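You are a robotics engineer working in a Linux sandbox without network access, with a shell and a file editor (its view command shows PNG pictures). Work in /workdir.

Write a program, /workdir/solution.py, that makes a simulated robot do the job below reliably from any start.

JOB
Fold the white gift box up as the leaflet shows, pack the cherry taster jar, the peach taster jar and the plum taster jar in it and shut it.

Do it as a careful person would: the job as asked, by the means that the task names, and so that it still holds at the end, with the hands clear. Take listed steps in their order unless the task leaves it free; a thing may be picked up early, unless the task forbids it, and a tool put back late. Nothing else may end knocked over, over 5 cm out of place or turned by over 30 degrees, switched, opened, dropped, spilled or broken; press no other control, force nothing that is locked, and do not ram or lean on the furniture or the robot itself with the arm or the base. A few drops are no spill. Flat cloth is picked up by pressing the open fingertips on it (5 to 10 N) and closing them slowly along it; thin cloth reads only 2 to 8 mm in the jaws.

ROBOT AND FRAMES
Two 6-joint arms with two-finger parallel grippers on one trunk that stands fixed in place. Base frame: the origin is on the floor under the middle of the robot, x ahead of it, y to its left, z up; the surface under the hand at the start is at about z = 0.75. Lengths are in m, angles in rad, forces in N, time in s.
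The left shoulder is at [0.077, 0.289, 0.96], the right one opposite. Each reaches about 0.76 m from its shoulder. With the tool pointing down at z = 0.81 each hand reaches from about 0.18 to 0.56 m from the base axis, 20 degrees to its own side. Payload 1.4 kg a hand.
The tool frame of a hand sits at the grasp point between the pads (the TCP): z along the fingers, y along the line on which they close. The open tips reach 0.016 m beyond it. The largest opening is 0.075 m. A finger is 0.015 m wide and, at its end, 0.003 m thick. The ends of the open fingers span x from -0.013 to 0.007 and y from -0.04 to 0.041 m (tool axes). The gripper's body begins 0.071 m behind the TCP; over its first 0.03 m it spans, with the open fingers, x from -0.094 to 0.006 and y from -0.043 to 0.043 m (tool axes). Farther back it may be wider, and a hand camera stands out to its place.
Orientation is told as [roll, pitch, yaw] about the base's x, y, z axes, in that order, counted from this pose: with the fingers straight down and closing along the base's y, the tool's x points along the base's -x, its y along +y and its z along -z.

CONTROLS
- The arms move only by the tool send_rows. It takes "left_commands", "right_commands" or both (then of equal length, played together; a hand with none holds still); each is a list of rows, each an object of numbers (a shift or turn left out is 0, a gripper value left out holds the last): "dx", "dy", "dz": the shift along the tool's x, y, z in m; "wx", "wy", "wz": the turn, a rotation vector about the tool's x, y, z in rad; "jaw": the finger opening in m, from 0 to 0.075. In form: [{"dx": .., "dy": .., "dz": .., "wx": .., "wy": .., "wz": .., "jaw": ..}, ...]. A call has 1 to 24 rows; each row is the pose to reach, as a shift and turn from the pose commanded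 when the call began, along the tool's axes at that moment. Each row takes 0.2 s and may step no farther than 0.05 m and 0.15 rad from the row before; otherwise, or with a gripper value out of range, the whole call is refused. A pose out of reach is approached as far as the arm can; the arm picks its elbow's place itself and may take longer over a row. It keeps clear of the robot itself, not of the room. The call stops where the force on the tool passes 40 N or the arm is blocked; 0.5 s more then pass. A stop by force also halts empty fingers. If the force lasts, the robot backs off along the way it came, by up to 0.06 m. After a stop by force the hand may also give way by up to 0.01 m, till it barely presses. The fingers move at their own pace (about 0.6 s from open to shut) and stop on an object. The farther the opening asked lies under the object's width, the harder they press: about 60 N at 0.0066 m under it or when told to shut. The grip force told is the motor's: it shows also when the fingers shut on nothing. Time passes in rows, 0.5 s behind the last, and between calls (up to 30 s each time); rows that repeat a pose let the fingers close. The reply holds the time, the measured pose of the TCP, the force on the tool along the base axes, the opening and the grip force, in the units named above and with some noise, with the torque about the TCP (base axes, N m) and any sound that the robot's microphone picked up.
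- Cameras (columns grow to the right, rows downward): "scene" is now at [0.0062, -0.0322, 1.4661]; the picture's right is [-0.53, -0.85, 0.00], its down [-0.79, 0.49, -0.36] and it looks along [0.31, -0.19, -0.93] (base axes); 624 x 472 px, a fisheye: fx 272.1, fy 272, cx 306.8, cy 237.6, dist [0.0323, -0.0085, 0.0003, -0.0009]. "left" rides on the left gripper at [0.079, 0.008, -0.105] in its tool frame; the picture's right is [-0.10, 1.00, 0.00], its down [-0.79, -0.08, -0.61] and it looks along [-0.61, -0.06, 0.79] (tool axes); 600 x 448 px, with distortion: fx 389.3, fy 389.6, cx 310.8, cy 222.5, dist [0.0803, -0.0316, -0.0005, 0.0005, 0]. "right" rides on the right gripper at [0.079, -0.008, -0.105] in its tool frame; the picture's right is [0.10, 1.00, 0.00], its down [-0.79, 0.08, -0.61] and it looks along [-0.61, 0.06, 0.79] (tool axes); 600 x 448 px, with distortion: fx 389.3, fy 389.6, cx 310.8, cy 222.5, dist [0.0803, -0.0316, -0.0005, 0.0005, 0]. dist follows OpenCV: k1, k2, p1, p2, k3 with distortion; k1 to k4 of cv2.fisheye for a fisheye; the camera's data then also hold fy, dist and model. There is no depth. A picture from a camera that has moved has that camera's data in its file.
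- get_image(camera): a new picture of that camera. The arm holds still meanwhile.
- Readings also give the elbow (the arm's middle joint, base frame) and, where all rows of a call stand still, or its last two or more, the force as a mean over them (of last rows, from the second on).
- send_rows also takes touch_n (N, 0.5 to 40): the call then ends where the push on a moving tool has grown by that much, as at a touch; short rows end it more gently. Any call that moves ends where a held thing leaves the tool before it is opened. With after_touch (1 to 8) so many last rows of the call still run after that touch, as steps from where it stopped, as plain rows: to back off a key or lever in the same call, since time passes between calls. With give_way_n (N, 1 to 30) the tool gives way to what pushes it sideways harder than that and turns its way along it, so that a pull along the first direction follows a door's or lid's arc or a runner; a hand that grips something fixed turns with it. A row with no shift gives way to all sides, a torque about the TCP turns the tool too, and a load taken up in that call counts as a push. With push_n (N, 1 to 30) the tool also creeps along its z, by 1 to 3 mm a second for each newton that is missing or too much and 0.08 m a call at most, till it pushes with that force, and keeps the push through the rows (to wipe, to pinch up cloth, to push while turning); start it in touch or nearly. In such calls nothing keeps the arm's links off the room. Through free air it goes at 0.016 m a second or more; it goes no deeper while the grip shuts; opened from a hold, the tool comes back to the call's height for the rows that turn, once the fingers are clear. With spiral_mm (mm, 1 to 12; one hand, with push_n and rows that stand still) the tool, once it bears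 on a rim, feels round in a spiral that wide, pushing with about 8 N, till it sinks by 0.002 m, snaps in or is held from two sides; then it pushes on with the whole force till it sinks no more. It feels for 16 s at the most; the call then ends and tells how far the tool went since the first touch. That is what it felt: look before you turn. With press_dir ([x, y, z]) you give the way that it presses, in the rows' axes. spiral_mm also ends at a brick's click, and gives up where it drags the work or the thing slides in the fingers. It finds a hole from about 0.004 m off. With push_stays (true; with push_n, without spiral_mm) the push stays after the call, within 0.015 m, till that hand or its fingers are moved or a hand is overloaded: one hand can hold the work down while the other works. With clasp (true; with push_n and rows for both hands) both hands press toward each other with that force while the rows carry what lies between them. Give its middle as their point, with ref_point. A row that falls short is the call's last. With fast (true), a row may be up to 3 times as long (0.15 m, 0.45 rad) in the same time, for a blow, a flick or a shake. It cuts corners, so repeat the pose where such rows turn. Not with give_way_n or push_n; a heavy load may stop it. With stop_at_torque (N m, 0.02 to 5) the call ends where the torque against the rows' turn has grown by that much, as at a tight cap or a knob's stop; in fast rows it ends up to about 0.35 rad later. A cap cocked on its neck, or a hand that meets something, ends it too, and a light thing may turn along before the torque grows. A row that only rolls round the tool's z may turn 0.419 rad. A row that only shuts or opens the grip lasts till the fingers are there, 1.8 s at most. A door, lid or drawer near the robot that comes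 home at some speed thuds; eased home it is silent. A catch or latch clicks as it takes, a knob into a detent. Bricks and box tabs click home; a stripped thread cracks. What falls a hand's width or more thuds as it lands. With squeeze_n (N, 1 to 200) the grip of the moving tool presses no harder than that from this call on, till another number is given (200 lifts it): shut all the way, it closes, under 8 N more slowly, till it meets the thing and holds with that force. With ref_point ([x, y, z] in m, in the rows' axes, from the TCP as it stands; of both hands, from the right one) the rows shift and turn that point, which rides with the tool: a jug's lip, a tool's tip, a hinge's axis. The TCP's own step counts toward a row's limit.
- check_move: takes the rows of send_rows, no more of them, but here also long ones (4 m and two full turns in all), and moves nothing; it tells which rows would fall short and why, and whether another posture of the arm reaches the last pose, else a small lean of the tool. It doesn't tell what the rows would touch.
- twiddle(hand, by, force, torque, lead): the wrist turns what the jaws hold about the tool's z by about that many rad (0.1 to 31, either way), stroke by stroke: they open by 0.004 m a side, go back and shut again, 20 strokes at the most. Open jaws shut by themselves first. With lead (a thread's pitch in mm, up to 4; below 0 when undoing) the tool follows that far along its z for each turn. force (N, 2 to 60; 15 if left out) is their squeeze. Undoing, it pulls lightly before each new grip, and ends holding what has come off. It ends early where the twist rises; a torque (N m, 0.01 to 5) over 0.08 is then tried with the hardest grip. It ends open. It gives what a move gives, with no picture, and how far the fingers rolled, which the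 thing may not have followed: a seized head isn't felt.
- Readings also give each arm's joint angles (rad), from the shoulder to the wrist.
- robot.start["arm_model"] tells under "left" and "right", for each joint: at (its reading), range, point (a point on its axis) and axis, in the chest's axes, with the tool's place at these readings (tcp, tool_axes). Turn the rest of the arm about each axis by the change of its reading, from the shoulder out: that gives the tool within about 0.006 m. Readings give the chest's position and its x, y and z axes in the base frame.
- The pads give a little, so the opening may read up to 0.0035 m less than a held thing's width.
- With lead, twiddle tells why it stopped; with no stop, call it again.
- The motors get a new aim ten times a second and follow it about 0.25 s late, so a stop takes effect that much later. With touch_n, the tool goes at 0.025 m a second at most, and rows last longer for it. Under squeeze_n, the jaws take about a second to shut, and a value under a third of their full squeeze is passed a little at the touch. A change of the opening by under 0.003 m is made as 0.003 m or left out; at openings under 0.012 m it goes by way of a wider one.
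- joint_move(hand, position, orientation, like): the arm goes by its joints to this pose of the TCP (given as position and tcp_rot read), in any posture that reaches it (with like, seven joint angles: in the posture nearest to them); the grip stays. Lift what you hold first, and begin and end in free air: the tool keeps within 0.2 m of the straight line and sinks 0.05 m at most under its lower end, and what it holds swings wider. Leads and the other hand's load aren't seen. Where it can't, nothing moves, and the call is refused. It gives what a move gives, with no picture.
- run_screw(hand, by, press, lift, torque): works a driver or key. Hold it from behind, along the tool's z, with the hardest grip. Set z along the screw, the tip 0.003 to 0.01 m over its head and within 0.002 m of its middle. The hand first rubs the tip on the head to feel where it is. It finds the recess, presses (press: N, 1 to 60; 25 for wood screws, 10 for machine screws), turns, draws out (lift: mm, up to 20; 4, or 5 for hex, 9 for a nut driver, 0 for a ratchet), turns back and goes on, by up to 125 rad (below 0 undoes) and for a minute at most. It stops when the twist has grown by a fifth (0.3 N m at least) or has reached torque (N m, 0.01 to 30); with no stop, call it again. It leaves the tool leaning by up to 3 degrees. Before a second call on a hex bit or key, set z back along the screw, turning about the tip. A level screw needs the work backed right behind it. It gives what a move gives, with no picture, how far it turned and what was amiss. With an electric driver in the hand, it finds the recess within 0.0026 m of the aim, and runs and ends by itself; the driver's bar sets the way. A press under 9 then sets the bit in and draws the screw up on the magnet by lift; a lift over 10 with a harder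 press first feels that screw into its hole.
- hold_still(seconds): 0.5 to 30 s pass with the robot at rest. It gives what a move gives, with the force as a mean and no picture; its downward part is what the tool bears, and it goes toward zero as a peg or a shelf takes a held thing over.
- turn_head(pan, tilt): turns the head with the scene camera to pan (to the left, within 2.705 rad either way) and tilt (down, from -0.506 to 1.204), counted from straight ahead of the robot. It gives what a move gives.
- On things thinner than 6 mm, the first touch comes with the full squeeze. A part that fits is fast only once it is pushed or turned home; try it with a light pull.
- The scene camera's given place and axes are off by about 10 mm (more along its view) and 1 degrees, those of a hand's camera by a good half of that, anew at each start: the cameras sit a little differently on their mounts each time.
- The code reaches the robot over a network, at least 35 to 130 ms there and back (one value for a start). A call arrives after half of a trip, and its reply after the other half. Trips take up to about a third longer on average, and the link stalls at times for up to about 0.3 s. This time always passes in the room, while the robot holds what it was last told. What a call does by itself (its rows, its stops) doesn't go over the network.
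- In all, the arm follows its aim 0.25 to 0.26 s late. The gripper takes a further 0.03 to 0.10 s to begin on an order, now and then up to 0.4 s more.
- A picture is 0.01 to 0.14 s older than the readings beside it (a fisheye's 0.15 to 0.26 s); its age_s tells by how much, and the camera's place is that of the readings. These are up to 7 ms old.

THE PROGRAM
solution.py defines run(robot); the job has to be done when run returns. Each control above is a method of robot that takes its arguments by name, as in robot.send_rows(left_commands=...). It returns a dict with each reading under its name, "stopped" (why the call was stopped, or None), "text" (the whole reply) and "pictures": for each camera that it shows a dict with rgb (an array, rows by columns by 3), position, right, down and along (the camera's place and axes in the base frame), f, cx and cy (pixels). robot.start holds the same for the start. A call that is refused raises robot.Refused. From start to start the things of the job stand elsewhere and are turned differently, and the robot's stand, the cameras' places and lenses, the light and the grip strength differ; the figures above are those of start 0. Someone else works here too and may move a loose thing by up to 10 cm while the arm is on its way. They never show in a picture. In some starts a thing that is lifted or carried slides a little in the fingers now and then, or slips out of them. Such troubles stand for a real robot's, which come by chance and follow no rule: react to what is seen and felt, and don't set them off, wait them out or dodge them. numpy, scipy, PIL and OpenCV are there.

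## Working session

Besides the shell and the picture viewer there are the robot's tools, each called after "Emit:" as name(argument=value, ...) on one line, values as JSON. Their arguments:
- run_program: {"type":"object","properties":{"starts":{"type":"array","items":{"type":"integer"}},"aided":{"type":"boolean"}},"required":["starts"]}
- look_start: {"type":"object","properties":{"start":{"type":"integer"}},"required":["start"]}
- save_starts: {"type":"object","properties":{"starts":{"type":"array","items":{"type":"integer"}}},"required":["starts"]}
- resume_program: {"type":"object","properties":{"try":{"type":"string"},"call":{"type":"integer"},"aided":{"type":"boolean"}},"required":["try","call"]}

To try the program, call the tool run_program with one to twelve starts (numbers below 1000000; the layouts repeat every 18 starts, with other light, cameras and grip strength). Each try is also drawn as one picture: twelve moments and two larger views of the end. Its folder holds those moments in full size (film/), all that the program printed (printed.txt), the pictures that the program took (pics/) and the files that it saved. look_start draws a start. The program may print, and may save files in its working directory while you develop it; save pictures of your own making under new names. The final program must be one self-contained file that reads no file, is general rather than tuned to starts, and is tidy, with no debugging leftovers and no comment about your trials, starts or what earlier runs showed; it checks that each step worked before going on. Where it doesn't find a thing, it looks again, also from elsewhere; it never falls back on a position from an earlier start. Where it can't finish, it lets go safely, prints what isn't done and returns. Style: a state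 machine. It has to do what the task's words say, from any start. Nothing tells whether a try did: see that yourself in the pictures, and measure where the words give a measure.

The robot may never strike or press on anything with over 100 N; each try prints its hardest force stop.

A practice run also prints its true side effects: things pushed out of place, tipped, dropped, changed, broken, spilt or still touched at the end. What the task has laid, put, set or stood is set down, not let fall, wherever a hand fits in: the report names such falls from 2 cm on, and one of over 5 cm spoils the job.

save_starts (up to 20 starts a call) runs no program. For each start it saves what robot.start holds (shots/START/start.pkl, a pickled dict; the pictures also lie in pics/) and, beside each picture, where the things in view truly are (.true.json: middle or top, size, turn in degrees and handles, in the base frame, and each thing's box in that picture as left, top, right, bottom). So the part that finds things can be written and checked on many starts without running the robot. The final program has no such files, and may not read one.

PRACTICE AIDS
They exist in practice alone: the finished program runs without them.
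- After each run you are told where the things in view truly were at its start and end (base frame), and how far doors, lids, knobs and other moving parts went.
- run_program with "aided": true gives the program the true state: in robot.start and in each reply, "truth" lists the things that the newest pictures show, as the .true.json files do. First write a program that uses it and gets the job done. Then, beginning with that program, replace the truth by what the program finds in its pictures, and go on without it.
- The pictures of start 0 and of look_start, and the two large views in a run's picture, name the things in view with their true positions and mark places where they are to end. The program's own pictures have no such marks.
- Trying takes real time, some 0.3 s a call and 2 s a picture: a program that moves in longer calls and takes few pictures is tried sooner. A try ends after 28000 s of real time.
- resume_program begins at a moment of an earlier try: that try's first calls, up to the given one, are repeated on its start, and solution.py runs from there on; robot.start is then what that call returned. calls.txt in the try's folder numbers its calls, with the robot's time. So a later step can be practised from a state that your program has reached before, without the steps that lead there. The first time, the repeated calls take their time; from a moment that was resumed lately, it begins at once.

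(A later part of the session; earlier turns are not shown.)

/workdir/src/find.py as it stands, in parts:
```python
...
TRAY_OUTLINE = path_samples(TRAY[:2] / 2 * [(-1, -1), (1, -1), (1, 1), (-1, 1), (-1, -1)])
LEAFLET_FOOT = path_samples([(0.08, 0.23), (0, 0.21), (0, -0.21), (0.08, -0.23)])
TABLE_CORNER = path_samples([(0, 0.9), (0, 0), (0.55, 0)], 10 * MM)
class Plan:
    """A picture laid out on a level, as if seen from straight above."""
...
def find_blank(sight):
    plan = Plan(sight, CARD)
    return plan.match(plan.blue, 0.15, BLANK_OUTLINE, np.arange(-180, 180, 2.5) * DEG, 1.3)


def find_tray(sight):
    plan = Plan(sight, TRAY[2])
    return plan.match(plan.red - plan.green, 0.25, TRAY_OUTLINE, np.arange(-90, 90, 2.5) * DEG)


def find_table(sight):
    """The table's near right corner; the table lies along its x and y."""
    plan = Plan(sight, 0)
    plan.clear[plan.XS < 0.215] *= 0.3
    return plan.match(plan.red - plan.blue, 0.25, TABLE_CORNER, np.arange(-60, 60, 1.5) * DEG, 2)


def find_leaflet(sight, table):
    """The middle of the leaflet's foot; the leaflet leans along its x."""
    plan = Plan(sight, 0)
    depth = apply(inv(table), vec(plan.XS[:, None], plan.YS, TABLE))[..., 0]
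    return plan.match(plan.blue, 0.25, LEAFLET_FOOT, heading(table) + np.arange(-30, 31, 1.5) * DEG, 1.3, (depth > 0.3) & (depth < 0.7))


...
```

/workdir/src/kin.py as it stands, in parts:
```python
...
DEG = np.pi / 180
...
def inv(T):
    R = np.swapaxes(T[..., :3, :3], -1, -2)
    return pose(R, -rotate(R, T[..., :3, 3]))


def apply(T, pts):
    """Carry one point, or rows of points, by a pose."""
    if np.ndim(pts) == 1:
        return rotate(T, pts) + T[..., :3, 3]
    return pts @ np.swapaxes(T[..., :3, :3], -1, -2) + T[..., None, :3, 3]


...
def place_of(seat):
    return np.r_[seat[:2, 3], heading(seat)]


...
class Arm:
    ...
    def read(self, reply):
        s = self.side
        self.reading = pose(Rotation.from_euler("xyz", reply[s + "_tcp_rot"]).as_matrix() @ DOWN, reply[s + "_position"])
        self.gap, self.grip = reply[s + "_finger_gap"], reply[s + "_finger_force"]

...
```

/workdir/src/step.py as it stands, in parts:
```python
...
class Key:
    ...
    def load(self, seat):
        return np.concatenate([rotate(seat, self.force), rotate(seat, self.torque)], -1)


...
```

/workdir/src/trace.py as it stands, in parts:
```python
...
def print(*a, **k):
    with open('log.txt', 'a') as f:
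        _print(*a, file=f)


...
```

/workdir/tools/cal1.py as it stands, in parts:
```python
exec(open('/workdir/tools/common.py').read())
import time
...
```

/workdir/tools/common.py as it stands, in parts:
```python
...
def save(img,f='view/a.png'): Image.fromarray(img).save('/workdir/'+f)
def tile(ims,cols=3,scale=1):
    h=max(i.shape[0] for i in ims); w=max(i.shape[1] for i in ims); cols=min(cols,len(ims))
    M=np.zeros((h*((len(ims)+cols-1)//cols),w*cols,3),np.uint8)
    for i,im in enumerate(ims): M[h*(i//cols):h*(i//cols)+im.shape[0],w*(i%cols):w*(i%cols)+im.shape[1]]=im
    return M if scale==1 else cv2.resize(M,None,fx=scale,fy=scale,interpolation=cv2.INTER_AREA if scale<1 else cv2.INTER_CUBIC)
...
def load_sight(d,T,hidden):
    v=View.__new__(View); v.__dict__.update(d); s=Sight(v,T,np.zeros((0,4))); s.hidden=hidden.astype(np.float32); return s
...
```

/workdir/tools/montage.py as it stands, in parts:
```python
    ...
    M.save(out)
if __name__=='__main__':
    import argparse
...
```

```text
truly, at the end (base frame, m): white gift box middle [0.363, 0.217, 0.751], turned -66.0 degrees; cherry taster jar middle [0.473, -0.068, 0.773], turned -140.0 degrees; white gift box inside top [0.367, 0.218, 0.753], turned -66.0 degrees; peach taster jar middle [0.524, -0.129, 0.773], turned -140.0 degrees; plum taster jar middle [0.575, -0.191, 0.773], turned -140.0 degrees; white gift box left inner wall middle [0.286, 0.391, 0.751], turned to -0.0 degrees (shut 90.0, open 0.0); white gift box left wall top middle [0.299, 0.361, 0.751], turned to -0.0 degrees (shut 90.0, open 0.0); white gift box left outer wall middle [0.313, 0.33, 0.751], turned to -0.0 degrees (shut 90.0, open 0.0); white gift box left front ear middle [0.244, 0.287, 0.751], turned to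 -0.0 degrees (shut 90.0, open 0.0); white gift box left back ear middle [0.391, 0.352, 0.751], turned to 0.0 degrees (shut 90.0, open 0.0); white gift box left lid wing middle [0.47, 0.378, 0.751], turned to 0.0 degrees (shut 90.0, open 0.0); white gift box front wall middle [0.288, 0.184, 0.751], turned to 0.0 degrees (shut 90.0, open 0.0); gift box leaflet middle [0.565, 0.524, 0.883], turned -36.0 degrees; white gift box back wall middle [0.438, 0.25, 0.751], turned to -0.0 degrees (shut 90.0, open 0.0); white gift box lid middle [0.512, 0.282, 0.751], turned to -0.0 degrees (shut 90.0, open 0.0); white gift box tuck flap middle [0.582, 0.313, 0.751], turned to -0.0 degrees (shut 90.0, open 0.0)
truly, parts that move: white gift box right front ear turns from 90 (shut) to 0 (open) degrees: -0 at the start, -0 to -0 on the way, -0 at the end; white gift box front wall turns from 90 (shut) to 0 (open) degrees: 0 at the start, 0 to 0 on the way, 0 at the end; white gift box right outer wall turns from 90 (shut) to 0 (open) degrees: -0 at the start, -0 to -0 on the way, -0 at the end; white gift box right wall top turns from 90 (shut) to 0 (open) degrees: -0 at the start, -0 to -0 on the way, -0 at the end; white gift box right inner wall turns from 90 (shut) to 0 (open) degrees: -0 at the start, -0 to -0 on the way, -0 at the end; white gift box left front ear turns from 90 (shut) to 0 (open) degrees: -0 at the start, -0 to -0 on the way, -0 at the end; white gift box right back ear turns from 90 (shut) to 0 (open) degrees: 0 at the start, 0 to 0 on the way, 0 at the end; white gift box back wall turns from 90 (shut) to 0 (open) degrees: -0 at the start, -0 to -0 on the way, -0 at the end

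start 45: the program ran to its end; ended at 6 s after 4 calls; force stops 0; side effects: none; picture: runs/078_start45/film.png
truly, at the start (base frame, m): white gift box middle [0.397, 0.162, 0.751], turned -102.0 degrees; cherry taster jar middle [0.483, -0.069, 0.773], turned -125.0 degrees; white gift box inside top [0.401, 0.161, 0.753], turned -102.0 degrees; peach taster jar middle [0.549, -0.116, 0.773], turned -125.0 degrees; plum taster jar middle [0.614, -0.162, 0.773], turned -125.0 degrees; white gift box front wall middle [0.317, 0.179, 0.751], turned to 0.0 degrees (shut 90.0, open 0.0); white gift box right front ear middle [0.295, 0.069, 0.751], turned to -0.0 degrees (shut 90.0, open 0.0); white gift box right outer wall middle [0.371, 0.041, 0.751], turned to -0.0 degrees (shut 90.0, open 0.0); white gift box right wall top middle [0.364, 0.008, 0.751], turned to -0.0 degrees (shut 90.0, open 0.0); white gift box left front ear middle [0.341, 0.289, 0.751], turned to -0.0 degrees (shut 90.0, open 0.0); white gift box right inner wall middle [0.358, -0.025, 0.751], turned to -0.0 degrees (shut 90.0, open 0.0); white gift box back wall middle [0.477, 0.145, 0.751], turned to -0.0 degrees (shut 90.0, open 0.0); white gift box right back ear middle [0.453, 0.035, 0.751], turned to 0.0 degrees (shut 90.0, open 0.0); white gift box left outer wall middle [0.422, 0.283, 0.751], turned to -0.0 degrees (shut 90.0, open 0.0); white gift box left wall top middle [0.429, 0.317, 0.751], turned to -0.0 degrees (shut 90.0, open 0.0); white gift box left back ear middle [0.499, 0.256, 0.751], turned to 0.0 degrees (shut 90.0, open 0.0)
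truly, at the end (base frame, m): white gift box middle [0.397, 0.162, 0.751], turned -102.0 degrees; cherry taster jar middle [0.483, -0.069, 0.773], turned -125.0 degrees; white gift box inside top [0.401, 0.161, 0.753], turned -102.0 degrees; peach taster jar middle [0.549, -0.116, 0.773], turned -125.0 degrees; plum taster jar middle [0.614, -0.162, 0.773], turned -125.0 degrees; white gift box left front ear middle [0.341, 0.289, 0.751], turned to -0.0 degrees (shut 90.0, open 0.0); white gift box left inner wall middle [0.436, 0.349, 0.751], turned to -0.0 degrees (shut 90.0, open 0.0); white gift box left wall top middle [0.429, 0.317, 0.751], turned to -0.0 degrees (shut 90.0, open 0.0); white gift box left outer wall middle [0.422, 0.283, 0.751], turned to -0.0 degrees (shut 90.0, open 0.0); white gift box front wall middle [0.317, 0.179, 0.751], turned to 0.0 degrees (shut 90.0, open 0.0); white gift box left back ear middle [0.499, 0.256, 0.751], turned to 0.0 degrees (shut 90.0, open 0.0); gift box leaflet middle [0.654, 0.416, 0.883], turned -41.0 degrees; white gift box right front ear middle [0.295, 0.069, 0.751], turned to -0.0 degrees (shut 90.0, open 0.0); white gift box back wall middle [0.477, 0.145, 0.751], turned to -0.0 degrees (shut 90.0, open 0.0)
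truly, parts that move: white gift box front wall turns from 90 (shut) to 0 (open) degrees: 0 at the start, 0 to 0 on the way, 0 at the end; white gift box right front ear turns from 90 (shut) to 0 (open) degrees: -0 at the start, -0 to -0 on the way, -0 at the end; white gift box right outer wall turns from 90 (shut) to 0 (open) degrees: -0 at the start, -0 to -0 on the way, -0 at the end; white gift box right wall top turns from 90 (shut) to 0 (open) degrees: -0 at the start, -0 to -0 on the way, -0 at the end; white gift box left front ear turns from 90 (shut) to 0 (open) degrees: -0 at the start, -0 to -0 on the way, -0 at the end; white gift box right inner wall turns from 90 (shut) to 0 (open) degrees: -0 at the start, -0 to -0 on the way, -0 at the end; white gift box back wall turns from 90 (shut) to 0 (open) degrees: -0 at the start, -0 to -0 on the way, -0 at the end; white gift box right back ear turns from 90 (shut) to 0 (open) degrees: 0 at the start, 0 to 0 on the way, 0 at the end

start 46: the program ran to its end; ended at 6 s after 4 calls; force stops 0; side effects: none; picture: runs/078_start46/film.png
truly, at the start (base frame, m): white gift box middle [0.359, 0.254, 0.751], turned -78.0 degrees; cherry taster jar middle [0.501, -0.021, 0.773], turned -172.0 degrees; white gift box inside top [0.363, 0.255, 0.753], turned -78.0 degrees; peach taster jar middle [0.513, -0.1, 0.773], turned -172.0 degrees; plum taster jar middle [0.525, -0.179, 0.773], turned -172.0 degrees; white gift box front wall middle [0.279, 0.238, 0.751], turned to 0.0 degrees (shut 90.0, open 0.0); white gift box right front ear middle [0.303, 0.128, 0.751], turned to -0.0 degrees (shut 90.0, open 0.0); white gift box right outer wall middle [0.384, 0.133, 0.751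], turned to -0.0 degrees (shut 90.0, open 0.0); white gift box back wall middle [0.439, 0.271, 0.751], turned to -0.0 degrees (shut 90.0, open 0.0); white gift box right wall top middle [0.391, 0.1, 0.751], turned to -0.0 degrees (shut 90.0, open 0.0); white gift box right back ear middle [0.461, 0.161, 0.751], turned to 0.0 degrees (shut 90.0, open 0.0); white gift box right inner wall middle [0.398, 0.068, 0.751], turned to -0.0 degrees (shut 90.0, open 0.0); white gift box left front ear middle [0.257, 0.348, 0.751], turned to -0.0 degrees (shut 90.0, open 0.0); white gift box left outer wall middle [0.333, 0.376, 0.751], turned to -0.0 degrees (shut 90.0, open 0.0); white gift box left back ear middle [0.414, 0.381, 0.751], turned to 0.0 degrees (shut 90.0, open 0.0); white gift box lid middle [0.518, 0.288, 0.751], turned to -0.0 degrees (shut 90.0, open 0.0)
truly, at the end (base frame, m): white gift box middle [0.359, 0.254, 0.751], turned -78.0 degrees; cherry taster jar middle [0.501, -0.021, 0.773], turned -172.0 degrees; white gift box inside top [0.363, 0.255, 0.753], turned -78.0 degrees; peach taster jar middle [0.513, -0.1, 0.773], turned -172.0 degrees; plum taster jar middle [0.525, -0.179, 0.773], turned -172.0 degrees; white gift box left inner wall middle [0.319, 0.441, 0.751], turned to -0.0 degrees (shut 90.0, open 0.0); white gift box left wall top middle [0.326, 0.409, 0.751], turned to -0.0 degrees (shut 90.0, open 0.0); white gift box left front ear middle [0.257, 0.348, 0.751], turned to -0.0 degrees (shut 90.0, open 0.0); white gift box left outer wall middle [0.333, 0.376, 0.751], turned to -0.0 degrees (shut 90.0, open 0.0); white gift box left back ear middle [0.414, 0.381, 0.751], turned to 0.0 degrees (shut 90.0, open 0.0); white gift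 box front wall middle [0.279, 0.238, 0.751], turned to 0.0 degrees (shut 90.0, open 0.0); white gift box back wall middle [0.439, 0.271, 0.751], turned to -0.0 degrees (shut 90.0, open 0.0); white gift box left lid wing middle [0.496, 0.39, 0.751], turned to 0.0 degrees (shut 90.0, open 0.0); white gift box lid middle [0.518, 0.288, 0.751], turned to -0.0 degrees (shut 90.0, open 0.0); white gift box right front ear middle [0.303, 0.128, 0.751], turned to -0.0 degrees (shut 90.0, open 0.0); white gift box right outer wall middle [0.384, 0.133, 0.751], turned to -0.0 degrees (shut 90.0, open 0.0)
truly, parts that move: white gift box front wall turns from 90 (shut) to 0 (open) degrees: 0 at the start, 0 to 0 on the way, 0 at the end; white gift box right front ear turns from 90 (shut) to 0 (open) degrees: -0 at the start, -0 to -0 on the way, -0 at the end; white gift box right outer wall turns from 90 (shut) to 0 (open) degrees: -0 at the start, -0 to -0 on the way, -0 at the end; white gift box back wall turns from 90 (shut) to 0 (open) degrees: -0 at the start, -0 to -0 on the way, -0 at the end; white gift box right wall top turns from 90 (shut) to 0 (open) degrees: -0 at the start, -0 to -0 on the way, -0 at the end; white gift box right back ear turns from 90 (shut) to 0 (open) degrees: 0 at the start, 0 to 0 on the way, 0 at the end; white gift box right inner wall turns from 90 (shut) to 0 (open) degrees: -0 at the start, -0 to -0 on the way, -0 at the end; white gift box left front ear turns from 90 (shut) to 0 (open) degrees: -0 at the start, -0 to -0 on the way, -0 at the end

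start 47: the program ran to its end; ended at 6 s after 4 calls; force stops 0; side effects: none; picture: runs/078_start47/film.png
truly, at the start (base frame, m): white gift box middle [0.34, 0.17, 0.751], turned -64.0 degrees; cherry taster jar middle [0.503, -0.14, 0.773], turned 85.0 degrees; white gift box inside top [0.344, 0.171, 0.753], turned -64.0 degrees; peach taster jar middle [0.423, -0.134, 0.773], turned 85.0 degrees; plum taster jar middle [0.344, -0.127, 0.773], turned 85.0 degrees; white gift box front wall middle [0.267, 0.134, 0.751], turned to 0.0 degrees (shut 90.0, open 0.0); white gift box right front ear middle [0.317, 0.033, 0.751], turned to -0.0 degrees (shut 90.0, open 0.0); white gift box left front ear middle [0.218, 0.235, 0.751], turned to -0.0 degrees (shut 90.0, open 0.0); white gift box back wall middle [0.414, 0.206, 0.751], turned to -0.0 degrees (shut 90.0, open 0.0); white gift box right outer wall middle [0.395, 0.058, 0.751], turned to -0.0 degrees (shut 90.0, open 0.0); white gift box left outer wall middle [0.286, 0.281, 0.751], turned to -0.0 degrees (shut 90.0, open 0.0); white gift box right wall top middle [0.41, 0.028, 0.751], turned to -0.0 degrees (shut 90.0, open 0.0); white gift box left wall top middle [0.271, 0.311, 0.751], turned to -0.0 degrees (shut 90.0, open 0.0); white gift box right back ear middle [0.462, 0.104, 0.751], turned to 0.0 degrees (shut 90.0, open 0.0); white gift box left back ear middle [0.363, 0.306, 0.751], turned to 0.0 degrees (shut 90.0, open 0.0); white gift box right inner wall middle [0.424, -0.002, 0.751], turned to -0.0 degrees (shut 90.0, open 0.0)
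truly, at the end (base frame, m): white gift box middle [0.34, 0.17, 0.751], turned -64.0 degrees; cherry taster jar middle [0.503, -0.14, 0.773], turned 85.0 degrees; white gift box inside top [0.344, 0.171, 0.753], turned -64.0 degrees; peach taster jar middle [0.423, -0.134, 0.773], turned 85.0 degrees; plum taster jar middle [0.344, -0.127, 0.773], turned 85.0 degrees; white gift box left inner wall middle [0.256, 0.341, 0.751], turned to -0.0 degrees (shut 90.0, open 0.0); white gift box left wall top middle [0.271, 0.311, 0.751], turned to -0.0 degrees (shut 90.0, open 0.0); white gift box left outer wall middle [0.286, 0.281, 0.751], turned to -0.0 degrees (shut 90.0, open 0.0); white gift box left back ear middle [0.363, 0.306, 0.751], turned to 0.0 degrees (shut 90.0, open 0.0); white gift box left front ear middle [0.218, 0.235, 0.751], turned to -0.0 degrees (shut 90.0, open 0.0); white gift box left lid wing middle [0.44, 0.335, 0.751], turned to 0.0 degrees (shut 90.0, open 0.0); white gift box back wall middle [0.414, 0.206, 0.751], turned to -0.0 degrees (shut 90.0, open 0.0); white gift box front wall middle [0.267, 0.134, 0.751], turned to 0.0 degrees (shut 90.0, open 0.0); white gift box lid middle [0.486, 0.241, 0.751], turned to -0.0 degrees (shut 90.0, open 0.0); white gift box tuck flap middle [0.555, 0.275, 0.751], turned to -0.0 degrees (shut 90.0, open 0.0); taster jar tray middle [0.423, -0.134, 0.755], turned 85.0 degrees
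truly, parts that move: white gift box front wall turns from 90 (shut) to 0 (open) degrees: 0 at the start, 0 to 0 on the way, 0 at the end; white gift box right front ear turns from 90 (shut) to 0 (open) degrees: -0 at the start, -0 to -0 on the way, -0 at the end; white gift box left front ear turns from 90 (shut) to 0 (open) degrees: -0 at the start, -0 to -0 on the way, -0 at the end; white gift box back wall turns from 90 (shut) to 0 (open) degrees: -0 at the start, -0 to -0 on the way, -0 at the end; white gift box right outer wall turns from 90 (shut) to 0 (open) degrees: -0 at the start, -0 to -0 on the way, -0 at the end; white gift box left outer wall turns from 90 (shut) to 0 (open) degrees: -0 at the start, -0 to -0 on the way, -0 at the end; white gift box right wall top turns from 90 (shut) to 0 (open) degrees: -0 at the start, -0 to -0 on the way, -0 at the end; white gift box left wall top turns from 90 (shut) to 0 (open) degrees: -0 at the start, -0 to -0 on the way, -0 at the end
```

Emit:
run_program(starts=[48,49,50,51,52,53], aided=true)

```text
start 48: the program ran to its end; ended at 7 s after 4 calls; force stops 0; side effects: none; picture: runs/079_start48/film.png
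truly, at the start (base frame, m): white gift box middle [0.473, 0.141, 0.751], turned -50.0 degrees; cherry taster jar middle [0.306, -0.165, 0.773], turned -83.0 degrees; white gift box inside top [0.476, 0.144, 0.753], turned -50.0 degrees; peach taster jar middle [0.385, -0.156, 0.773], turned -83.0 degrees; plum taster jar middle [0.465, -0.146, 0.773], turned -83.0 degrees; white gift box left front ear middle [0.339, 0.175, 0.751], turned to -0.0 degrees (shut 90.0, open 0.0); taster jar tray middle [0.385, -0.156, 0.755], turned -83.0 degrees; white gift box front wall middle [0.411, 0.088, 0.751], turned to 0.0 degrees (shut 90.0, open 0.0); white gift box left outer wall middle [0.393, 0.236, 0.751], turned to -0.0 degrees (shut 90.0, open 0.0); white gift box left wall top middle [0.371, 0.262, 0.751], turned to -0.0 degrees (shut 90.0, open 0.0); white gift box left inner wall middle [0.349, 0.287, 0.751], turned to -0.0 degrees (shut 90.0, open 0.0); white gift box right front ear middle [0.485, 0.003, 0.751], turned to -0.0 degrees (shut 90.0, open 0.0); white gift box left back ear middle [0.462, 0.279, 0.751], turned to 0.0 degrees (shut 90.0, open 0.0); white gift box back wall middle [0.536, 0.195, 0.751], turned to -0.0 degrees (shut 90.0, open 0.0); white gift box right outer wall middle [0.553, 0.047, 0.751], turned to -0.0 degrees (shut 90.0, open 0.0); white gift box right wall top middle [0.575, 0.021, 0.751], turned to -0.0 degrees (shut 90.0, open 0.0)
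truly, at the end (base frame, m): white gift box middle [0.473, 0.141, 0.751], turned -50.0 degrees; cherry taster jar middle [0.306, -0.165, 0.773], turned -83.0 degrees; white gift box inside top [0.476, 0.144, 0.753], turned -50.0 degrees; peach taster jar middle [0.385, -0.156, 0.773], turned -83.0 degrees; plum taster jar middle [0.465, -0.146, 0.773], turned -83.0 degrees; white gift box left inner wall middle [0.349, 0.287, 0.751], turned to -0.0 degrees (shut 90.0, open 0.0); white gift box left wall top middle [0.371, 0.262, 0.751], turned to -0.0 degrees (shut 90.0, open 0.0); white gift box left outer wall middle [0.393, 0.236, 0.751], turned to -0.0 degrees (shut 90.0, open 0.0); white gift box left back ear middle [0.462, 0.279, 0.751], turned to 0.0 degrees (shut 90.0, open 0.0); white gift box left front ear middle [0.339, 0.175, 0.751], turned to -0.0 degrees (shut 90.0, open 0.0); white gift box left lid wing middle [0.529, 0.326, 0.751], turned to 0.0 degrees (shut 90.0, open 0.0); taster jar tray middle [0.385, -0.156, 0.755], turned -83.0 degrees; white gift box back wall middle [0.536, 0.195, 0.751], turned to -0.0 degrees (shut 90.0, open 0.0); white gift box front wall middle [0.411, 0.088, 0.751], turned to 0.0 degrees (shut 90.0, open 0.0)
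truly, parts that move: white gift box left front ear turns from 90 (shut) to 0 (open) degrees: -0 at the start, -0 to -0 on the way, -0 at the end; white gift box front wall turns from 90 (shut) to 0 (open) degrees: 0 at the start, 0 to 0 on the way, 0 at the end; white gift box left outer wall turns from 90 (shut) to 0 (open) degrees: -0 at the start, -0 to -0 on the way, -0 at the end; white gift box left wall top turns from 90 (shut) to 0 (open) degrees: -0 at the start, -0 to -0 on the way, -0 at the end; white gift box left inner wall turns from 90 (shut) to 0 (open) degrees: -0 at the start, -0 to -0 on the way, -0 at the end; white gift box right front ear turns from 90 (shut) to 0 (open) degrees: -0 at the start, -0 to -0 on the way, -0 at the end; white gift box left back ear turns from 90 (shut) to 0 (open) degrees: 0 at the start, 0 to 0 on the way, 0 at the end; white gift box back wall turns from 90 (shut) to 0 (open) degrees: -0 at the start, -0 to -0 on the way, -0 at the end

start 49: the program ran to its end; ended at 7 s after 4 calls; force stops 0; side effects: none; picture: runs/079_start49/film.png
truly, at the start (base frame, m): white gift box middle [0.332, 0.126, 0.751], turned -67.0 degrees; cherry taster jar middle [0.257, -0.329, 0.773], turned -27.0 degrees; white gift box inside top [0.335, 0.127, 0.753], turned -67.0 degrees; peach taster jar middle [0.293, -0.257, 0.773], turned -27.0 degrees; plum taster jar middle [0.33, -0.186, 0.773], turned -27.0 degrees; taster jar tray middle [0.293, -0.257, 0.755], turned -27.0 degrees; white gift box front wall middle [0.256, 0.094, 0.751], turned to 0.0 degrees (shut 90.0, open 0.0); white gift box right front ear middle [0.301, -0.009, 0.751], turned to -0.0 degrees (shut 90.0, open 0.0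); white gift box right outer wall middle [0.38, 0.012, 0.751], turned to -0.0 degrees (shut 90.0, open 0.0); white gift box right wall top middle [0.393, -0.02, 0.751], turned to -0.0 degrees (shut 90.0, open 0.0); white gift box left front ear middle [0.214, 0.198, 0.751], turned to -0.0 degrees (shut 90.0, open 0.0); white gift box right inner wall middle [0.406, -0.05, 0.751], turned to -0.0 degrees (shut 90.0, open 0.0); white gift box back wall middle [0.408, 0.158, 0.751], turned to -0.0 degrees (shut 90.0, open 0.0); white gift box right back ear middle [0.45, 0.053, 0.751], turned to 0.0 degrees (shut 90.0, open 0.0); white gift box left outer wall middle [0.284, 0.24, 0.751], turned to -0.0 degrees (shut 90.0, open 0.0); white gift box left wall top middle [0.271, 0.271, 0.751], turned to -0.0 degrees (shut 90.0, open 0.0)
truly, at the end (base frame, m): white gift box middle [0.332, 0.126, 0.751], turned -67.0 degrees; cherry taster jar middle [0.257, -0.329, 0.773], turned -27.0 degrees; white gift box inside top [0.335, 0.127, 0.753], turned -67.0 degrees; peach taster jar middle [0.293, -0.257, 0.773], turned -27.0 degrees; plum taster jar middle [0.33, -0.186, 0.773], turned -27.0 degrees; white gift box left inner wall middle [0.258, 0.302, 0.751], turned to -0.0 degrees (shut 90.0, open 0.0); white gift box left wall top middle [0.271, 0.271, 0.751], turned to -0.0 degrees (shut 90.0, open 0.0); taster jar tray middle [0.293, -0.257, 0.755], turned -27.0 degrees; white gift box left outer wall middle [0.284, 0.24, 0.751], turned to -0.0 degrees (shut 90.0, open 0.0); white gift box left back ear middle [0.363, 0.261, 0.751], turned to 0.0 degrees (shut 90.0, open 0.0); white gift box left front ear middle [0.214, 0.198, 0.751], turned to -0.0 degrees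 (shut 90.0, open 0.0); white gift box left lid wing middle [0.441, 0.285, 0.751], turned to 0.0 degrees (shut 90.0, open 0.0); white gift box back wall middle [0.408, 0.158, 0.751], turned to -0.0 degrees (shut 90.0, open 0.0); white gift box lid middle [0.482, 0.189, 0.751], turned to -0.0 degrees (shut 90.0, open 0.0); white gift box front wall middle [0.256, 0.094, 0.751], turned to 0.0 degrees (shut 90.0, open 0.0); white gift box tuck flap middle [0.552, 0.218, 0.751], turned to -0.0 degrees (shut 90.0, open 0.0)
truly, parts that move: white gift box front wall turns from 90 (shut) to 0 (open) degrees: 0 at the start, 0 to 0 on the way, 0 at the end; white gift box right front ear turns from 90 (shut) to 0 (open) degrees: -0 at the start, -0 to -0 on the way, -0 at the end; white gift box right outer wall turns from 90 (shut) to 0 (open) degrees: -0 at the start, -0 to -0 on the way, -0 at the end; white gift box right wall top turns from 90 (shut) to 0 (open) degrees: -0 at the start, -0 to -0 on the way, -0 at the end; white gift box left front ear turns from 90 (shut) to 0 (open) degrees: -0 at the start, -0 to -0 on the way, -0 at the end; white gift box right inner wall turns from 90 (shut) to 0 (open) degrees: -0 at the start, -0 to -0 on the way, -0 at the end; white gift box back wall turns from 90 (shut) to 0 (open) degrees: -0 at the start, -0 to -0 on the way, -0 at the end; white gift box right back ear turns from 90 (shut) to 0 (open) degrees: 0 at the start, 0 to 0 on the way, 0 at the end

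start 50: the program ran to its end; ended at 7 s after 4 calls; force stops 0; side effects: none; picture: runs/079_start50/film.png
truly, at the start (base frame, m): white gift box middle [0.316, 0.113, 0.751], turned -94.0 degrees; cherry taster jar middle [0.324, -0.221, 0.773], turned -106.0 degrees; white gift box inside top [0.32, 0.113, 0.753], turned -94.0 degrees; peach taster jar middle [0.401, -0.243, 0.773], turned -106.0 degrees; plum taster jar middle [0.478, -0.265, 0.773], turned -106.0 degrees; white gift box right front ear middle [0.227, 0.007, 0.751], turned to -0.0 degrees (shut 90.0, open 0.0); taster jar tray middle [0.401, -0.243, 0.755], turned -106.0 degrees; white gift box right outer wall middle [0.307, -0.011, 0.751], turned to -0.0 degrees (shut 90.0, open 0.0); white gift box front wall middle [0.235, 0.119, 0.751], turned to 0.0 degrees (shut 90.0, open 0.0); white gift box right wall top middle [0.304, -0.045, 0.751], turned to -0.0 degrees (shut 90.0, open 0.0); white gift box right inner wall middle [0.302, -0.077, 0.751], turned to -0.0 degrees (shut 90.0, open 0.0); white gift box right back ear middle [0.388, -0.005, 0.751], turned to 0.0 degrees (shut 90.0, open 0.0); white gift box back wall middle [0.398, 0.107, 0.751], turned to -0.0 degrees (shut 90.0, open 0.0); white gift box left front ear middle [0.244, 0.231, 0.751], turned to -0.0 degrees (shut 90.0, open 0.0); white gift box left outer wall middle [0.326, 0.237, 0.751], turned to -0.0 degrees (shut 90.0, open 0.0); white gift box right lid wing middle [0.47, -0.004, 0.751], turned to 0.0 degrees (shut 90.0, open 0.0)
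truly, at the end (base frame, m): white gift box middle [0.316, 0.113, 0.751], turned -94.0 degrees; cherry taster jar middle [0.324, -0.221, 0.773], turned -106.0 degrees; white gift box inside top [0.32, 0.113, 0.753], turned -94.0 degrees; peach taster jar middle [0.401, -0.243, 0.773], turned -106.0 degrees; plum taster jar middle [0.478, -0.265, 0.773], turned -106.0 degrees; white gift box left inner wall middle [0.331, 0.303, 0.751], turned to -0.0 degrees (shut 90.0, open 0.0); white gift box left wall top middle [0.328, 0.27, 0.751], turned to -0.0 degrees (shut 90.0, open 0.0); white gift box left front ear middle [0.244, 0.231, 0.751], turned to -0.0 degrees (shut 90.0, open 0.0); white gift box left outer wall middle [0.326, 0.237, 0.751], turned to -0.0 degrees (shut 90.0, open 0.0); taster jar tray middle [0.401, -0.243, 0.755], turned -106.0 degrees; white gift box left back ear middle [0.405, 0.219, 0.751], turned to 0.0 degrees (shut 90.0, open 0.0); white gift box front wall middle [0.235, 0.119, 0.751], turned to 0.0 degrees (shut 90.0, open 0.0); white gift box left lid wing middle [0.486, 0.204, 0.751], turned to 0.0 degrees (shut 90.0, open 0.0); white gift box back wall middle [0.398, 0.107, 0.751], turned to -0.0 degrees (shut 90.0, open 0.0); white gift box right inner wall middle [0.302, -0.077, 0.751], turned to -0.0 degrees (shut 90.0, open 0.0)
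truly, parts that move: white gift box right front ear turns from 90 (shut) to 0 (open) degrees: -0 at the start, -0 to -0 on the way, -0 at the end; white gift box right outer wall turns from 90 (shut) to 0 (open) degrees: -0 at the start, -0 to -0 on the way, -0 at the end; white gift box front wall turns from 90 (shut) to 0 (open) degrees: 0 at the start, 0 to 0 on the way, 0 at the end; white gift box right wall top turns from 90 (shut) to 0 (open) degrees: -0 at the start, -0 to -0 on the way, -0 at the end; white gift box right inner wall turns from 90 (shut) to 0 (open) degrees: -0 at the start, -0 to -0 on the way, -0 at the end; white gift box right back ear turns from 90 (shut) to 0 (open) degrees: 0 at the start, 0 to 0 on the way, 0 at the end; white gift box back wall turns from 90 (shut) to 0 (open) degrees: -0 at the start, -0 to -0 on the way, -0 at the end; white gift box left front ear turns from 90 (shut) to 0 (open) degrees: -0 at the start, -0 to -0 on the way, -0 at the end

start 51: the program ran to its end; ended at 6 s after 4 calls; force stops 0; side effects: none; picture: runs/079_start51/film.png
truly, at the start (base frame, m): white gift box middle [0.421, 0.098, 0.751], turned -106.0 degrees; cherry taster jar middle [0.325, -0.253, 0.773], turned -69.0 degrees; white gift box inside top [0.425, 0.097, 0.753], turned -106.0 degrees; peach taster jar middle [0.4, -0.225, 0.773], turned -69.0 degrees; plum taster jar middle [0.475, -0.196, 0.773], turned -69.0 degrees; taster jar tray middle [0.4, -0.225, 0.755], turned -69.0 degrees; white gift box right front ear middle [0.312, 0.013, 0.751], turned to -0.0 degrees (shut 90.0, open 0.0); white gift box right inner wall middle [0.367, -0.085, 0.751], turned to -0.0 degrees (shut 90.0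, open 0.0); white gift box front wall middle [0.342, 0.121, 0.751], turned to 0.0 degrees (shut 90.0, open 0.0); white gift box right wall top middle [0.376, -0.053, 0.751], turned to -0.0 degrees (shut 90.0, open 0.0); white gift box right outer wall middle [0.386, -0.021, 0.751], turned to -0.0 degrees (shut 90.0, open 0.0); white gift box left front ear middle [0.375, 0.229, 0.751], turned to -0.0 degrees (shut 90.0, open 0.0); white gift box right back ear middle [0.466, -0.033, 0.751], turned to 0.0 degrees (shut 90.0, open 0.0); white gift box back wall middle [0.5, 0.075, 0.751], turned to -0.0 degrees (shut 90.0, open 0.0); white gift box left outer wall middle [0.456, 0.217, 0.751], turned to -0.0 degrees (shut 90.0, open 0.0); white gift box right lid wing middle [0.547, -0.048, 0.751], turned to 0.0 degrees (shut 90.0, open 0.0)
truly, at the end (base frame, m): white gift box middle [0.421, 0.098, 0.751], turned -106.0 degrees; cherry taster jar middle [0.325, -0.253, 0.773], turned -69.0 degrees; white gift box inside top [0.425, 0.097, 0.753], turned -106.0 degrees; peach taster jar middle [0.4, -0.225, 0.773], turned -69.0 degrees; plum taster jar middle [0.475, -0.196, 0.773], turned -69.0 degrees; white gift box left front ear middle [0.375, 0.229, 0.751], turned to -0.0 degrees (shut 90.0, open 0.0); taster jar tray middle [0.4, -0.225, 0.755], turned -69.0 degrees; white gift box left inner wall middle [0.474, 0.281, 0.751], turned to -0.0 degrees (shut 90.0, open 0.0); white gift box left wall top middle [0.465, 0.25, 0.751], turned to -0.0 degrees (shut 90.0, open 0.0); white gift box left outer wall middle [0.456, 0.217, 0.751], turned to -0.0 degrees (shut 90.0, open 0.0); white gift box front wall middle [0.342, 0.121, 0.751], turned to 0.0 degrees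 (shut 90.0, open 0.0); white gift box right inner wall middle [0.367, -0.085, 0.751], turned to -0.0 degrees (shut 90.0, open 0.0); white gift box left back ear middle [0.53, 0.183, 0.751], turned to 0.0 degrees (shut 90.0, open 0.0)
truly, parts that move: white gift box right front ear turns from 90 (shut) to 0 (open) degrees: -0 at the start, -0 to -0 on the way, -0 at the end; white gift box right inner wall turns from 90 (shut) to 0 (open) degrees: -0 at the start, -0 to -0 on the way, -0 at the end; white gift box front wall turns from 90 (shut) to 0 (open) degrees: 0 at the start, 0 to 0 on the way, 0 at the end; white gift box right wall top turns from 90 (shut) to 0 (open) degrees: -0 at the start, -0 to -0 on the way, -0 at the end; white gift box right outer wall turns from 90 (shut) to 0 (open) degrees: -0 at the start, -0 to -0 on the way, -0 at the end; white gift box left front ear turns from 90 (shut) to 0 (open) degrees: -0 at the start, -0 to -0 on the way, -0 at the end; white gift box right back ear turns from 90 (shut) to 0 (open) degrees: 0 at the start, 0 to 0 on the way, 0 at the end; white gift box back wall turns from 90 (shut) to 0 (open) degrees: -0 at the start, -0 to -0 on the way, -0 at the end

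start 52: the program ran to its end; ended at 5 s after 4 calls; force stops 0; side effects: none; picture: runs/079_start52/film.png
truly, at the start (base frame, m): white gift box middle [0.325, 0.271, 0.751], turned -96.0 degrees; cherry taster jar middle [0.452, -0.12, 0.773], turned 121.0 degrees; white gift box inside top [0.329, 0.271, 0.753], turned -96.0 degrees; peach taster jar middle [0.383, -0.161, 0.773], turned 121.0 degrees; plum taster jar middle [0.315, -0.202, 0.773], turned 121.0 degrees; white gift box right outer wall middle [0.312, 0.148, 0.751], turned to -0.0 degrees (shut 90.0, open 0.0); white gift box right wall top middle [0.309, 0.114, 0.751], turned to -0.0 degrees (shut 90.0, open 0.0); white gift box right front ear middle [0.233, 0.168, 0.751], turned to -0.0 degrees (shut 90.0, open 0.0); white gift box right inner wall middle [0.305, 0.082, 0.751], turned to -0.0 degrees (shut 90.0, open 0.0); white gift box right back ear middle [0.393, 0.151, 0.751], turned to 0.0 degrees (shut 90.0, open 0.0); white gift box front wall middle [0.244, 0.28, 0.751], turned to 0.0 degrees (shut 90.0, open 0.0); white gift box back wall middle [0.407, 0.263, 0.751], turned to -0.0 degrees (shut 90.0, open 0.0); white gift box right lid wing middle [0.476, 0.15, 0.751], turned to 0.0 degrees (shut 90.0, open 0.0); white gift box lid middle [0.487, 0.254, 0.751], turned to -0.0 degrees (shut 90.0, open 0.0); white gift box left front ear middle [0.257, 0.392, 0.751], turned to -0.0 degrees (shut 90.0, open 0.0); white gift box left outer wall middle [0.338, 0.395, 0.751], turned to -0.0 degrees (shut 90.0, open 0.0)
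truly, at the end (base frame, m): white gift box middle [0.325, 0.271, 0.751], turned -96.0 degrees; cherry taster jar middle [0.452, -0.12, 0.773], turned 121.0 degrees; white gift box inside top [0.329, 0.271, 0.753], turned -96.0 degrees; peach taster jar middle [0.383, -0.161, 0.773], turned 121.0 degrees; plum taster jar middle [0.315, -0.202, 0.773], turned 121.0 degrees; white gift box left front ear middle [0.257, 0.392, 0.751], turned to -0.0 degrees (shut 90.0, open 0.0); white gift box left wall top middle [0.342, 0.428, 0.751], turned to -0.0 degrees (shut 90.0, open 0.0); white gift box left outer wall middle [0.338, 0.395, 0.751], turned to -0.0 degrees (shut 90.0, open 0.0); white gift box left inner wall middle [0.345, 0.461, 0.751], turned to -0.0 degrees (shut 90.0, open 0.0); white gift box front wall middle [0.244, 0.28, 0.751], turned to 0.0 degrees (shut 90.0, open 0.0); white gift box left back ear middle [0.417, 0.375, 0.751], turned to 0.0 degrees (shut 90.0, open 0.0); white gift box back wall middle [0.407, 0.263, 0.751], turned to -0.0 degrees (shut 90.0, open 0.0); white gift box left lid wing middle [0.498, 0.358, 0.751], turned to 0.0 degrees (shut 90.0, open 0.0); white gift box right front ear middle [0.233, 0.168, 0.751], turned to -0.0 degrees (shut 90.0, open 0.0); white gift box right outer wall middle [0.312, 0.148, 0.751], turned to -0.0 degrees (shut 90.0, open 0.0); white gift box lid middle [0.487, 0.254, 0.751], turned to -0.0 degrees (shut 90.0, open 0.0)
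truly, parts that move: white gift box right outer wall turns from 90 (shut) to 0 (open) degrees: -0 at the start, -0 to -0 on the way, -0 at the end; white gift box right wall top turns from 90 (shut) to 0 (open) degrees: -0 at the start, -0 to -0 on the way, -0 at the end; white gift box right front ear turns from 90 (shut) to 0 (open) degrees: -0 at the start, -0 to -0 on the way, -0 at the end; white gift box right inner wall turns from 90 (shut) to 0 (open) degrees: -0 at the start, -0 to -0 on the way, -0 at the end; white gift box right back ear turns from 90 (shut) to 0 (open) degrees: 0 at the start, 0 to 0 on the way, 0 at the end; white gift box front wall turns from 90 (shut) to 0 (open) degrees: 0 at the start, 0 to 0 on the way, 0 at the end; white gift box back wall turns from 90 (shut) to 0 (open) degrees: -0 at the start, -0 to -0 on the way, -0 at the end; white gift box right lid wing turns from 90 (shut) to 0 (open) degrees: 0 at the start, 0 to 0 on the way, 0 at the end

start 53: the program ran to its end; ended at 6 s after 4 calls; force stops 0; side effects: none; picture: runs/079_start53/film.png
truly, at the start (base frame, m): white gift box middle [0.381, 0.237, 0.751], turned -129.0 degrees; cherry taster jar middle [0.333, -0.125, 0.773], turned -104.0 degrees; white gift box inside top [0.384, 0.234, 0.753], turned -129.0 degrees; peach taster jar middle [0.411, -0.145, 0.773], turned -104.0 degrees; plum taster jar middle [0.488, -0.165, 0.773], turned -104.0 degrees; taster jar tray middle [0.411, -0.145, 0.755], turned -104.0 degrees; white gift box right outer wall middle [0.303, 0.14, 0.751], turned to -0.0 degrees (shut 90.0, open 0.0); white gift box right wall top middle [0.282, 0.114, 0.751], turned to -0.0 degrees (shut 90.0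, open 0.0); white gift box right front ear middle [0.247, 0.199, 0.751], turned to -0.0 degrees (shut 90.0, open 0.0); white gift box right inner wall middle [0.261, 0.088, 0.751], turned to -0.0 degrees (shut 90.0, open 0.0); white gift box right back ear middle [0.373, 0.099, 0.751], turned to 0.0 degrees (shut 90.0, open 0.0); white gift box front wall middle [0.317, 0.288, 0.751], turned to 0.0 degrees (shut 90.0, open 0.0); white gift box back wall middle [0.445, 0.185, 0.751], turned to -0.0 degrees (shut 90.0, open 0.0); white gift box right lid wing middle [0.442, 0.054, 0.751], turned to 0.0 degrees (shut 90.0, open 0.0); white gift box lid middle [0.507, 0.135, 0.751], turned to -0.0 degrees (shut 90.0, open 0.0); white gift box left front ear middle [0.388, 0.375, 0.751], turned to -0.0 degrees (shut 90.0, open 0.0)
truly, at the end (base frame, m): white gift box middle [0.381, 0.237, 0.751], turned -129.0 degrees; cherry taster jar middle [0.333, -0.125, 0.773], turned -104.0 degrees; white gift box inside top [0.384, 0.234, 0.753], turned -129.0 degrees; peach taster jar middle [0.411, -0.145, 0.773], turned -104.0 degrees; plum taster jar middle [0.488, -0.165, 0.773], turned -104.0 degrees; white gift box left front ear middle [0.388, 0.375, 0.751], turned to -0.0 degrees (shut 90.0, open 0.0); white gift box front wall middle [0.317, 0.288, 0.751], turned to 0.0 degrees (shut 90.0, open 0.0); white gift box left outer wall middle [0.458, 0.334, 0.751], turned to -0.0 degrees (shut 90.0, open 0.0); white gift box right front ear middle [0.247, 0.199, 0.751], turned to -0.0 degrees (shut 90.0, open 0.0); white gift box left wall top middle [0.479, 0.36, 0.751], turned to -0.0 degrees (shut 90.0, open 0.0); white gift box left inner wall middle [0.5, 0.386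, 0.751], turned to -0.0 degrees (shut 90.0, open 0.0); white gift box right outer wall middle [0.303, 0.14, 0.751], turned to -0.0 degrees (shut 90.0, open 0.0); white gift box left back ear middle [0.514, 0.274, 0.751], turned to 0.0 degrees (shut 90.0, open 0.0); white gift box back wall middle [0.445, 0.185, 0.751], turned to -0.0 degrees (shut 90.0, open 0.0); white gift box right wall top middle [0.282, 0.114, 0.751], turned to -0.0 degrees (shut 90.0, open 0.0); taster jar tray middle [0.411, -0.145, 0.755], turned -104.0 degrees
truly, parts that move: white gift box right outer wall turns from 90 (shut) to 0 (open) degrees: -0 at the start, -0 to -0 on the way, -0 at the end; white gift box right wall top turns from 90 (shut) to 0 (open) degrees: -0 at the start, -0 to -0 on the way, -0 at the end; white gift box right front ear turns from 90 (shut) to 0 (open) degrees: -0 at the start, -0 to -0 on the way, -0 at the end; white gift box right inner wall turns from 90 (shut) to 0 (open) degrees: -0 at the start, -0 to -0 on the way, -0 at the end; white gift box right back ear turns from 90 (shut) to 0 (open) degrees: 0 at the start, 0 to 0 on the way, 0 at the end; white gift box front wall turns from 90 (shut) to 0 (open) degrees: 0 at the start, 0 to 0 on the way, 0 at the end; white gift box back wall turns from 90 (shut) to 0 (open) degrees: -0 at the start, -0 to -0 on the way, -0 at the end; white gift box right lid wing turns from 90 (shut) to 0 (open) degrees: 0 at the start, 0 to 0 on the way, 0 at the end
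```

```bash
cd /workdir; export OMP_NUM_THREADS=1; mkdir -p surveys; for s in $(seq 36 53); do cp runs/07[89]_start$s/survey.pkl surveys/$((s-36)).pkl; done
cat > tools/surveytest.py <<'E'
exec(open('/workdir/tools/common.py').read())
def load_survey(i):
    d=pickle.load(open(f'/workdir/surveys/{i}.pkl','rb')); return load_sight(d['view'],d['T'],d['hidden'])
def draw(s,table,foot,tray,seat,txt):
    p=Plan(s,0); im=np.clip(np.exp(np.stack([p.red,p.green,p.blue],-1))*1.2,0,255).astype(np.uint8).copy()
    def dots(T,o,col):
        for q in apply(T,np.c_[o[0],np.zeros(len(o[0]))]): cv2.circle(im,(int((q[1]-p.YS[0])/p.STEP),int((q[0]-p.XS[0])/p.STEP)),1,col,-1)
    dots(table,TABLE_CORNER,(0,255,0)); dots(foot,LEAFLET_FOOT,(255,0,255)); dots(tray,TRAY_OUTLINE,(0,255,255))
    im=im[::-1,::-1].copy(); cv2.putText(im,txt,(3,14),0,0.45,(255,255,0),1); return im
if __name__=='__main__':
    ims=[]
    for i in range(18):
        s=load_survey(i); a,table=find_table(s); b,foot=find_leaflet(s,table); c,tray=find_tray(s); d,seat=find_blank(s)
        t='%d T%.2f L%.2f R%.2f B%.2f'%(i,a,b,c,d)
        print(t,place_of(table)/[1,1,DEG],place_of(inv(table)@foot)/[1,1,DEG],place_of(inv(table)@seat)[:2],place_of(inv(table)@tray)[:2])
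        ims.append(draw(s,table,foot,tray,seat,t))
    save(tile(ims,4))
E
python3 tools/surveytest.py
```

```text
0 T0.53 L0.93 R0.97 B0.92 [ 0.266 -0.496  0.   ] [0.492 0.632 1.5  ] [0.176 0.632] [0.172 0.316]
1 T0.46 L0.91 R0.97 B0.93 [ 0.174 -0.424 -1.5  ] [ 0.484  0.617 -9.   ] [0.195 0.633] [0.178 0.225]
2 T0.47 L0.93 R0.96 B0.93 [ 0.162 -0.412 -1.5  ] [ 0.489  0.573 -1.5  ] [0.196 0.597] [0.275 0.211]
3 T0.48 L0.84 R0.97 B0.89 [ 0.198 -0.484  0.   ] [  0.468   0.66  -10.5  ] [0.196 0.624] [0.264 0.3  ]
4 T0.72 L0.99 R0.96 B0.93 [ 0.262 -0.444  0.   ] [ 0.524  0.504 -9.   ] [0.148 0.672] [0.14  0.212]
5 T0.50 L0.95 R0.91 B0.90 [ 0.194 -0.468  0.   ] [  0.464   0.608 -19.5  ] [0.132 0.668] [0.248 0.236]
6 T0.66 L0.98 R0.98 B0.93 [ 0.218 -0.564  0.   ] [  0.512   0.544 -18.   ] [0.184 0.708] [0.184 0.248]
7 T0.58 L0.99 R0.97 B0.90 [ 0.266 -0.532  0.   ] [0.512 0.544 1.5  ] [0.152 0.548] [0.264 0.284]
8 T0.66 L0.99 R0.97 B0.94 [ 0.602 -0.364 43.5  ] [0.504 0.641 9.   ] [0.231 0.58 ] [0.099 0.215]
9 T0.67 L0.96 R0.97 B0.93 [ 0.67 -0.44 43.5 ] [0.502 0.604 3.   ] [0.233 0.617] [0.139 0.309]
10 T0.56 L0.93 R0.97 B0.93 [ 0.218 -0.328  0.   ] [0.504 0.536 9.   ] [0.136 0.584] [0.284 0.228]
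11 T0.47 L0.41 R0.95 B0.90 [  0.31   -0.276 -31.5  ] [ 0.304  0.102 28.5  ] [-0.197  0.391] [0.036 0.163]
12 T0.66 L0.89 R0.97 B0.92 [ 0.226 -0.392  0.   ] [ 0.516  0.556 -7.5  ] [0.264 0.536] [0.168 0.232]
13 T0.47 L0.87 R0.95 B0.87 [ 0.174 -0.464  0.   ] [ 0.416  0.54  -4.5  ] [0.144 0.592] [0.112 0.216]
14 T0.47 L0.75 R0.96 B0.93 [ 0.174 -0.48   0.   ] [0.456 0.62  6.   ] [0.128 0.584] [0.212 0.236]
15 T0.45 L0.98 R0.97 B0.93 [ 0.174 -0.484  0.   ] [ 0.524  0.608 -3.   ] [0.232 0.58 ] [0.212 0.256]
16 T0.49 L0.48 R0.98 B0.93 [  0.214  -0.22  -39.   ] [  0.412  -0.032 -27.   ] [-0.221  0.438] [0.088 0.133]
17 T0.46 L0.68 R0.97 B0.92 [ 0.178 -0.368 -1.5  ] [0.542 0.238 4.5  ] [0.196 0.625] [0.234 0.238]
```

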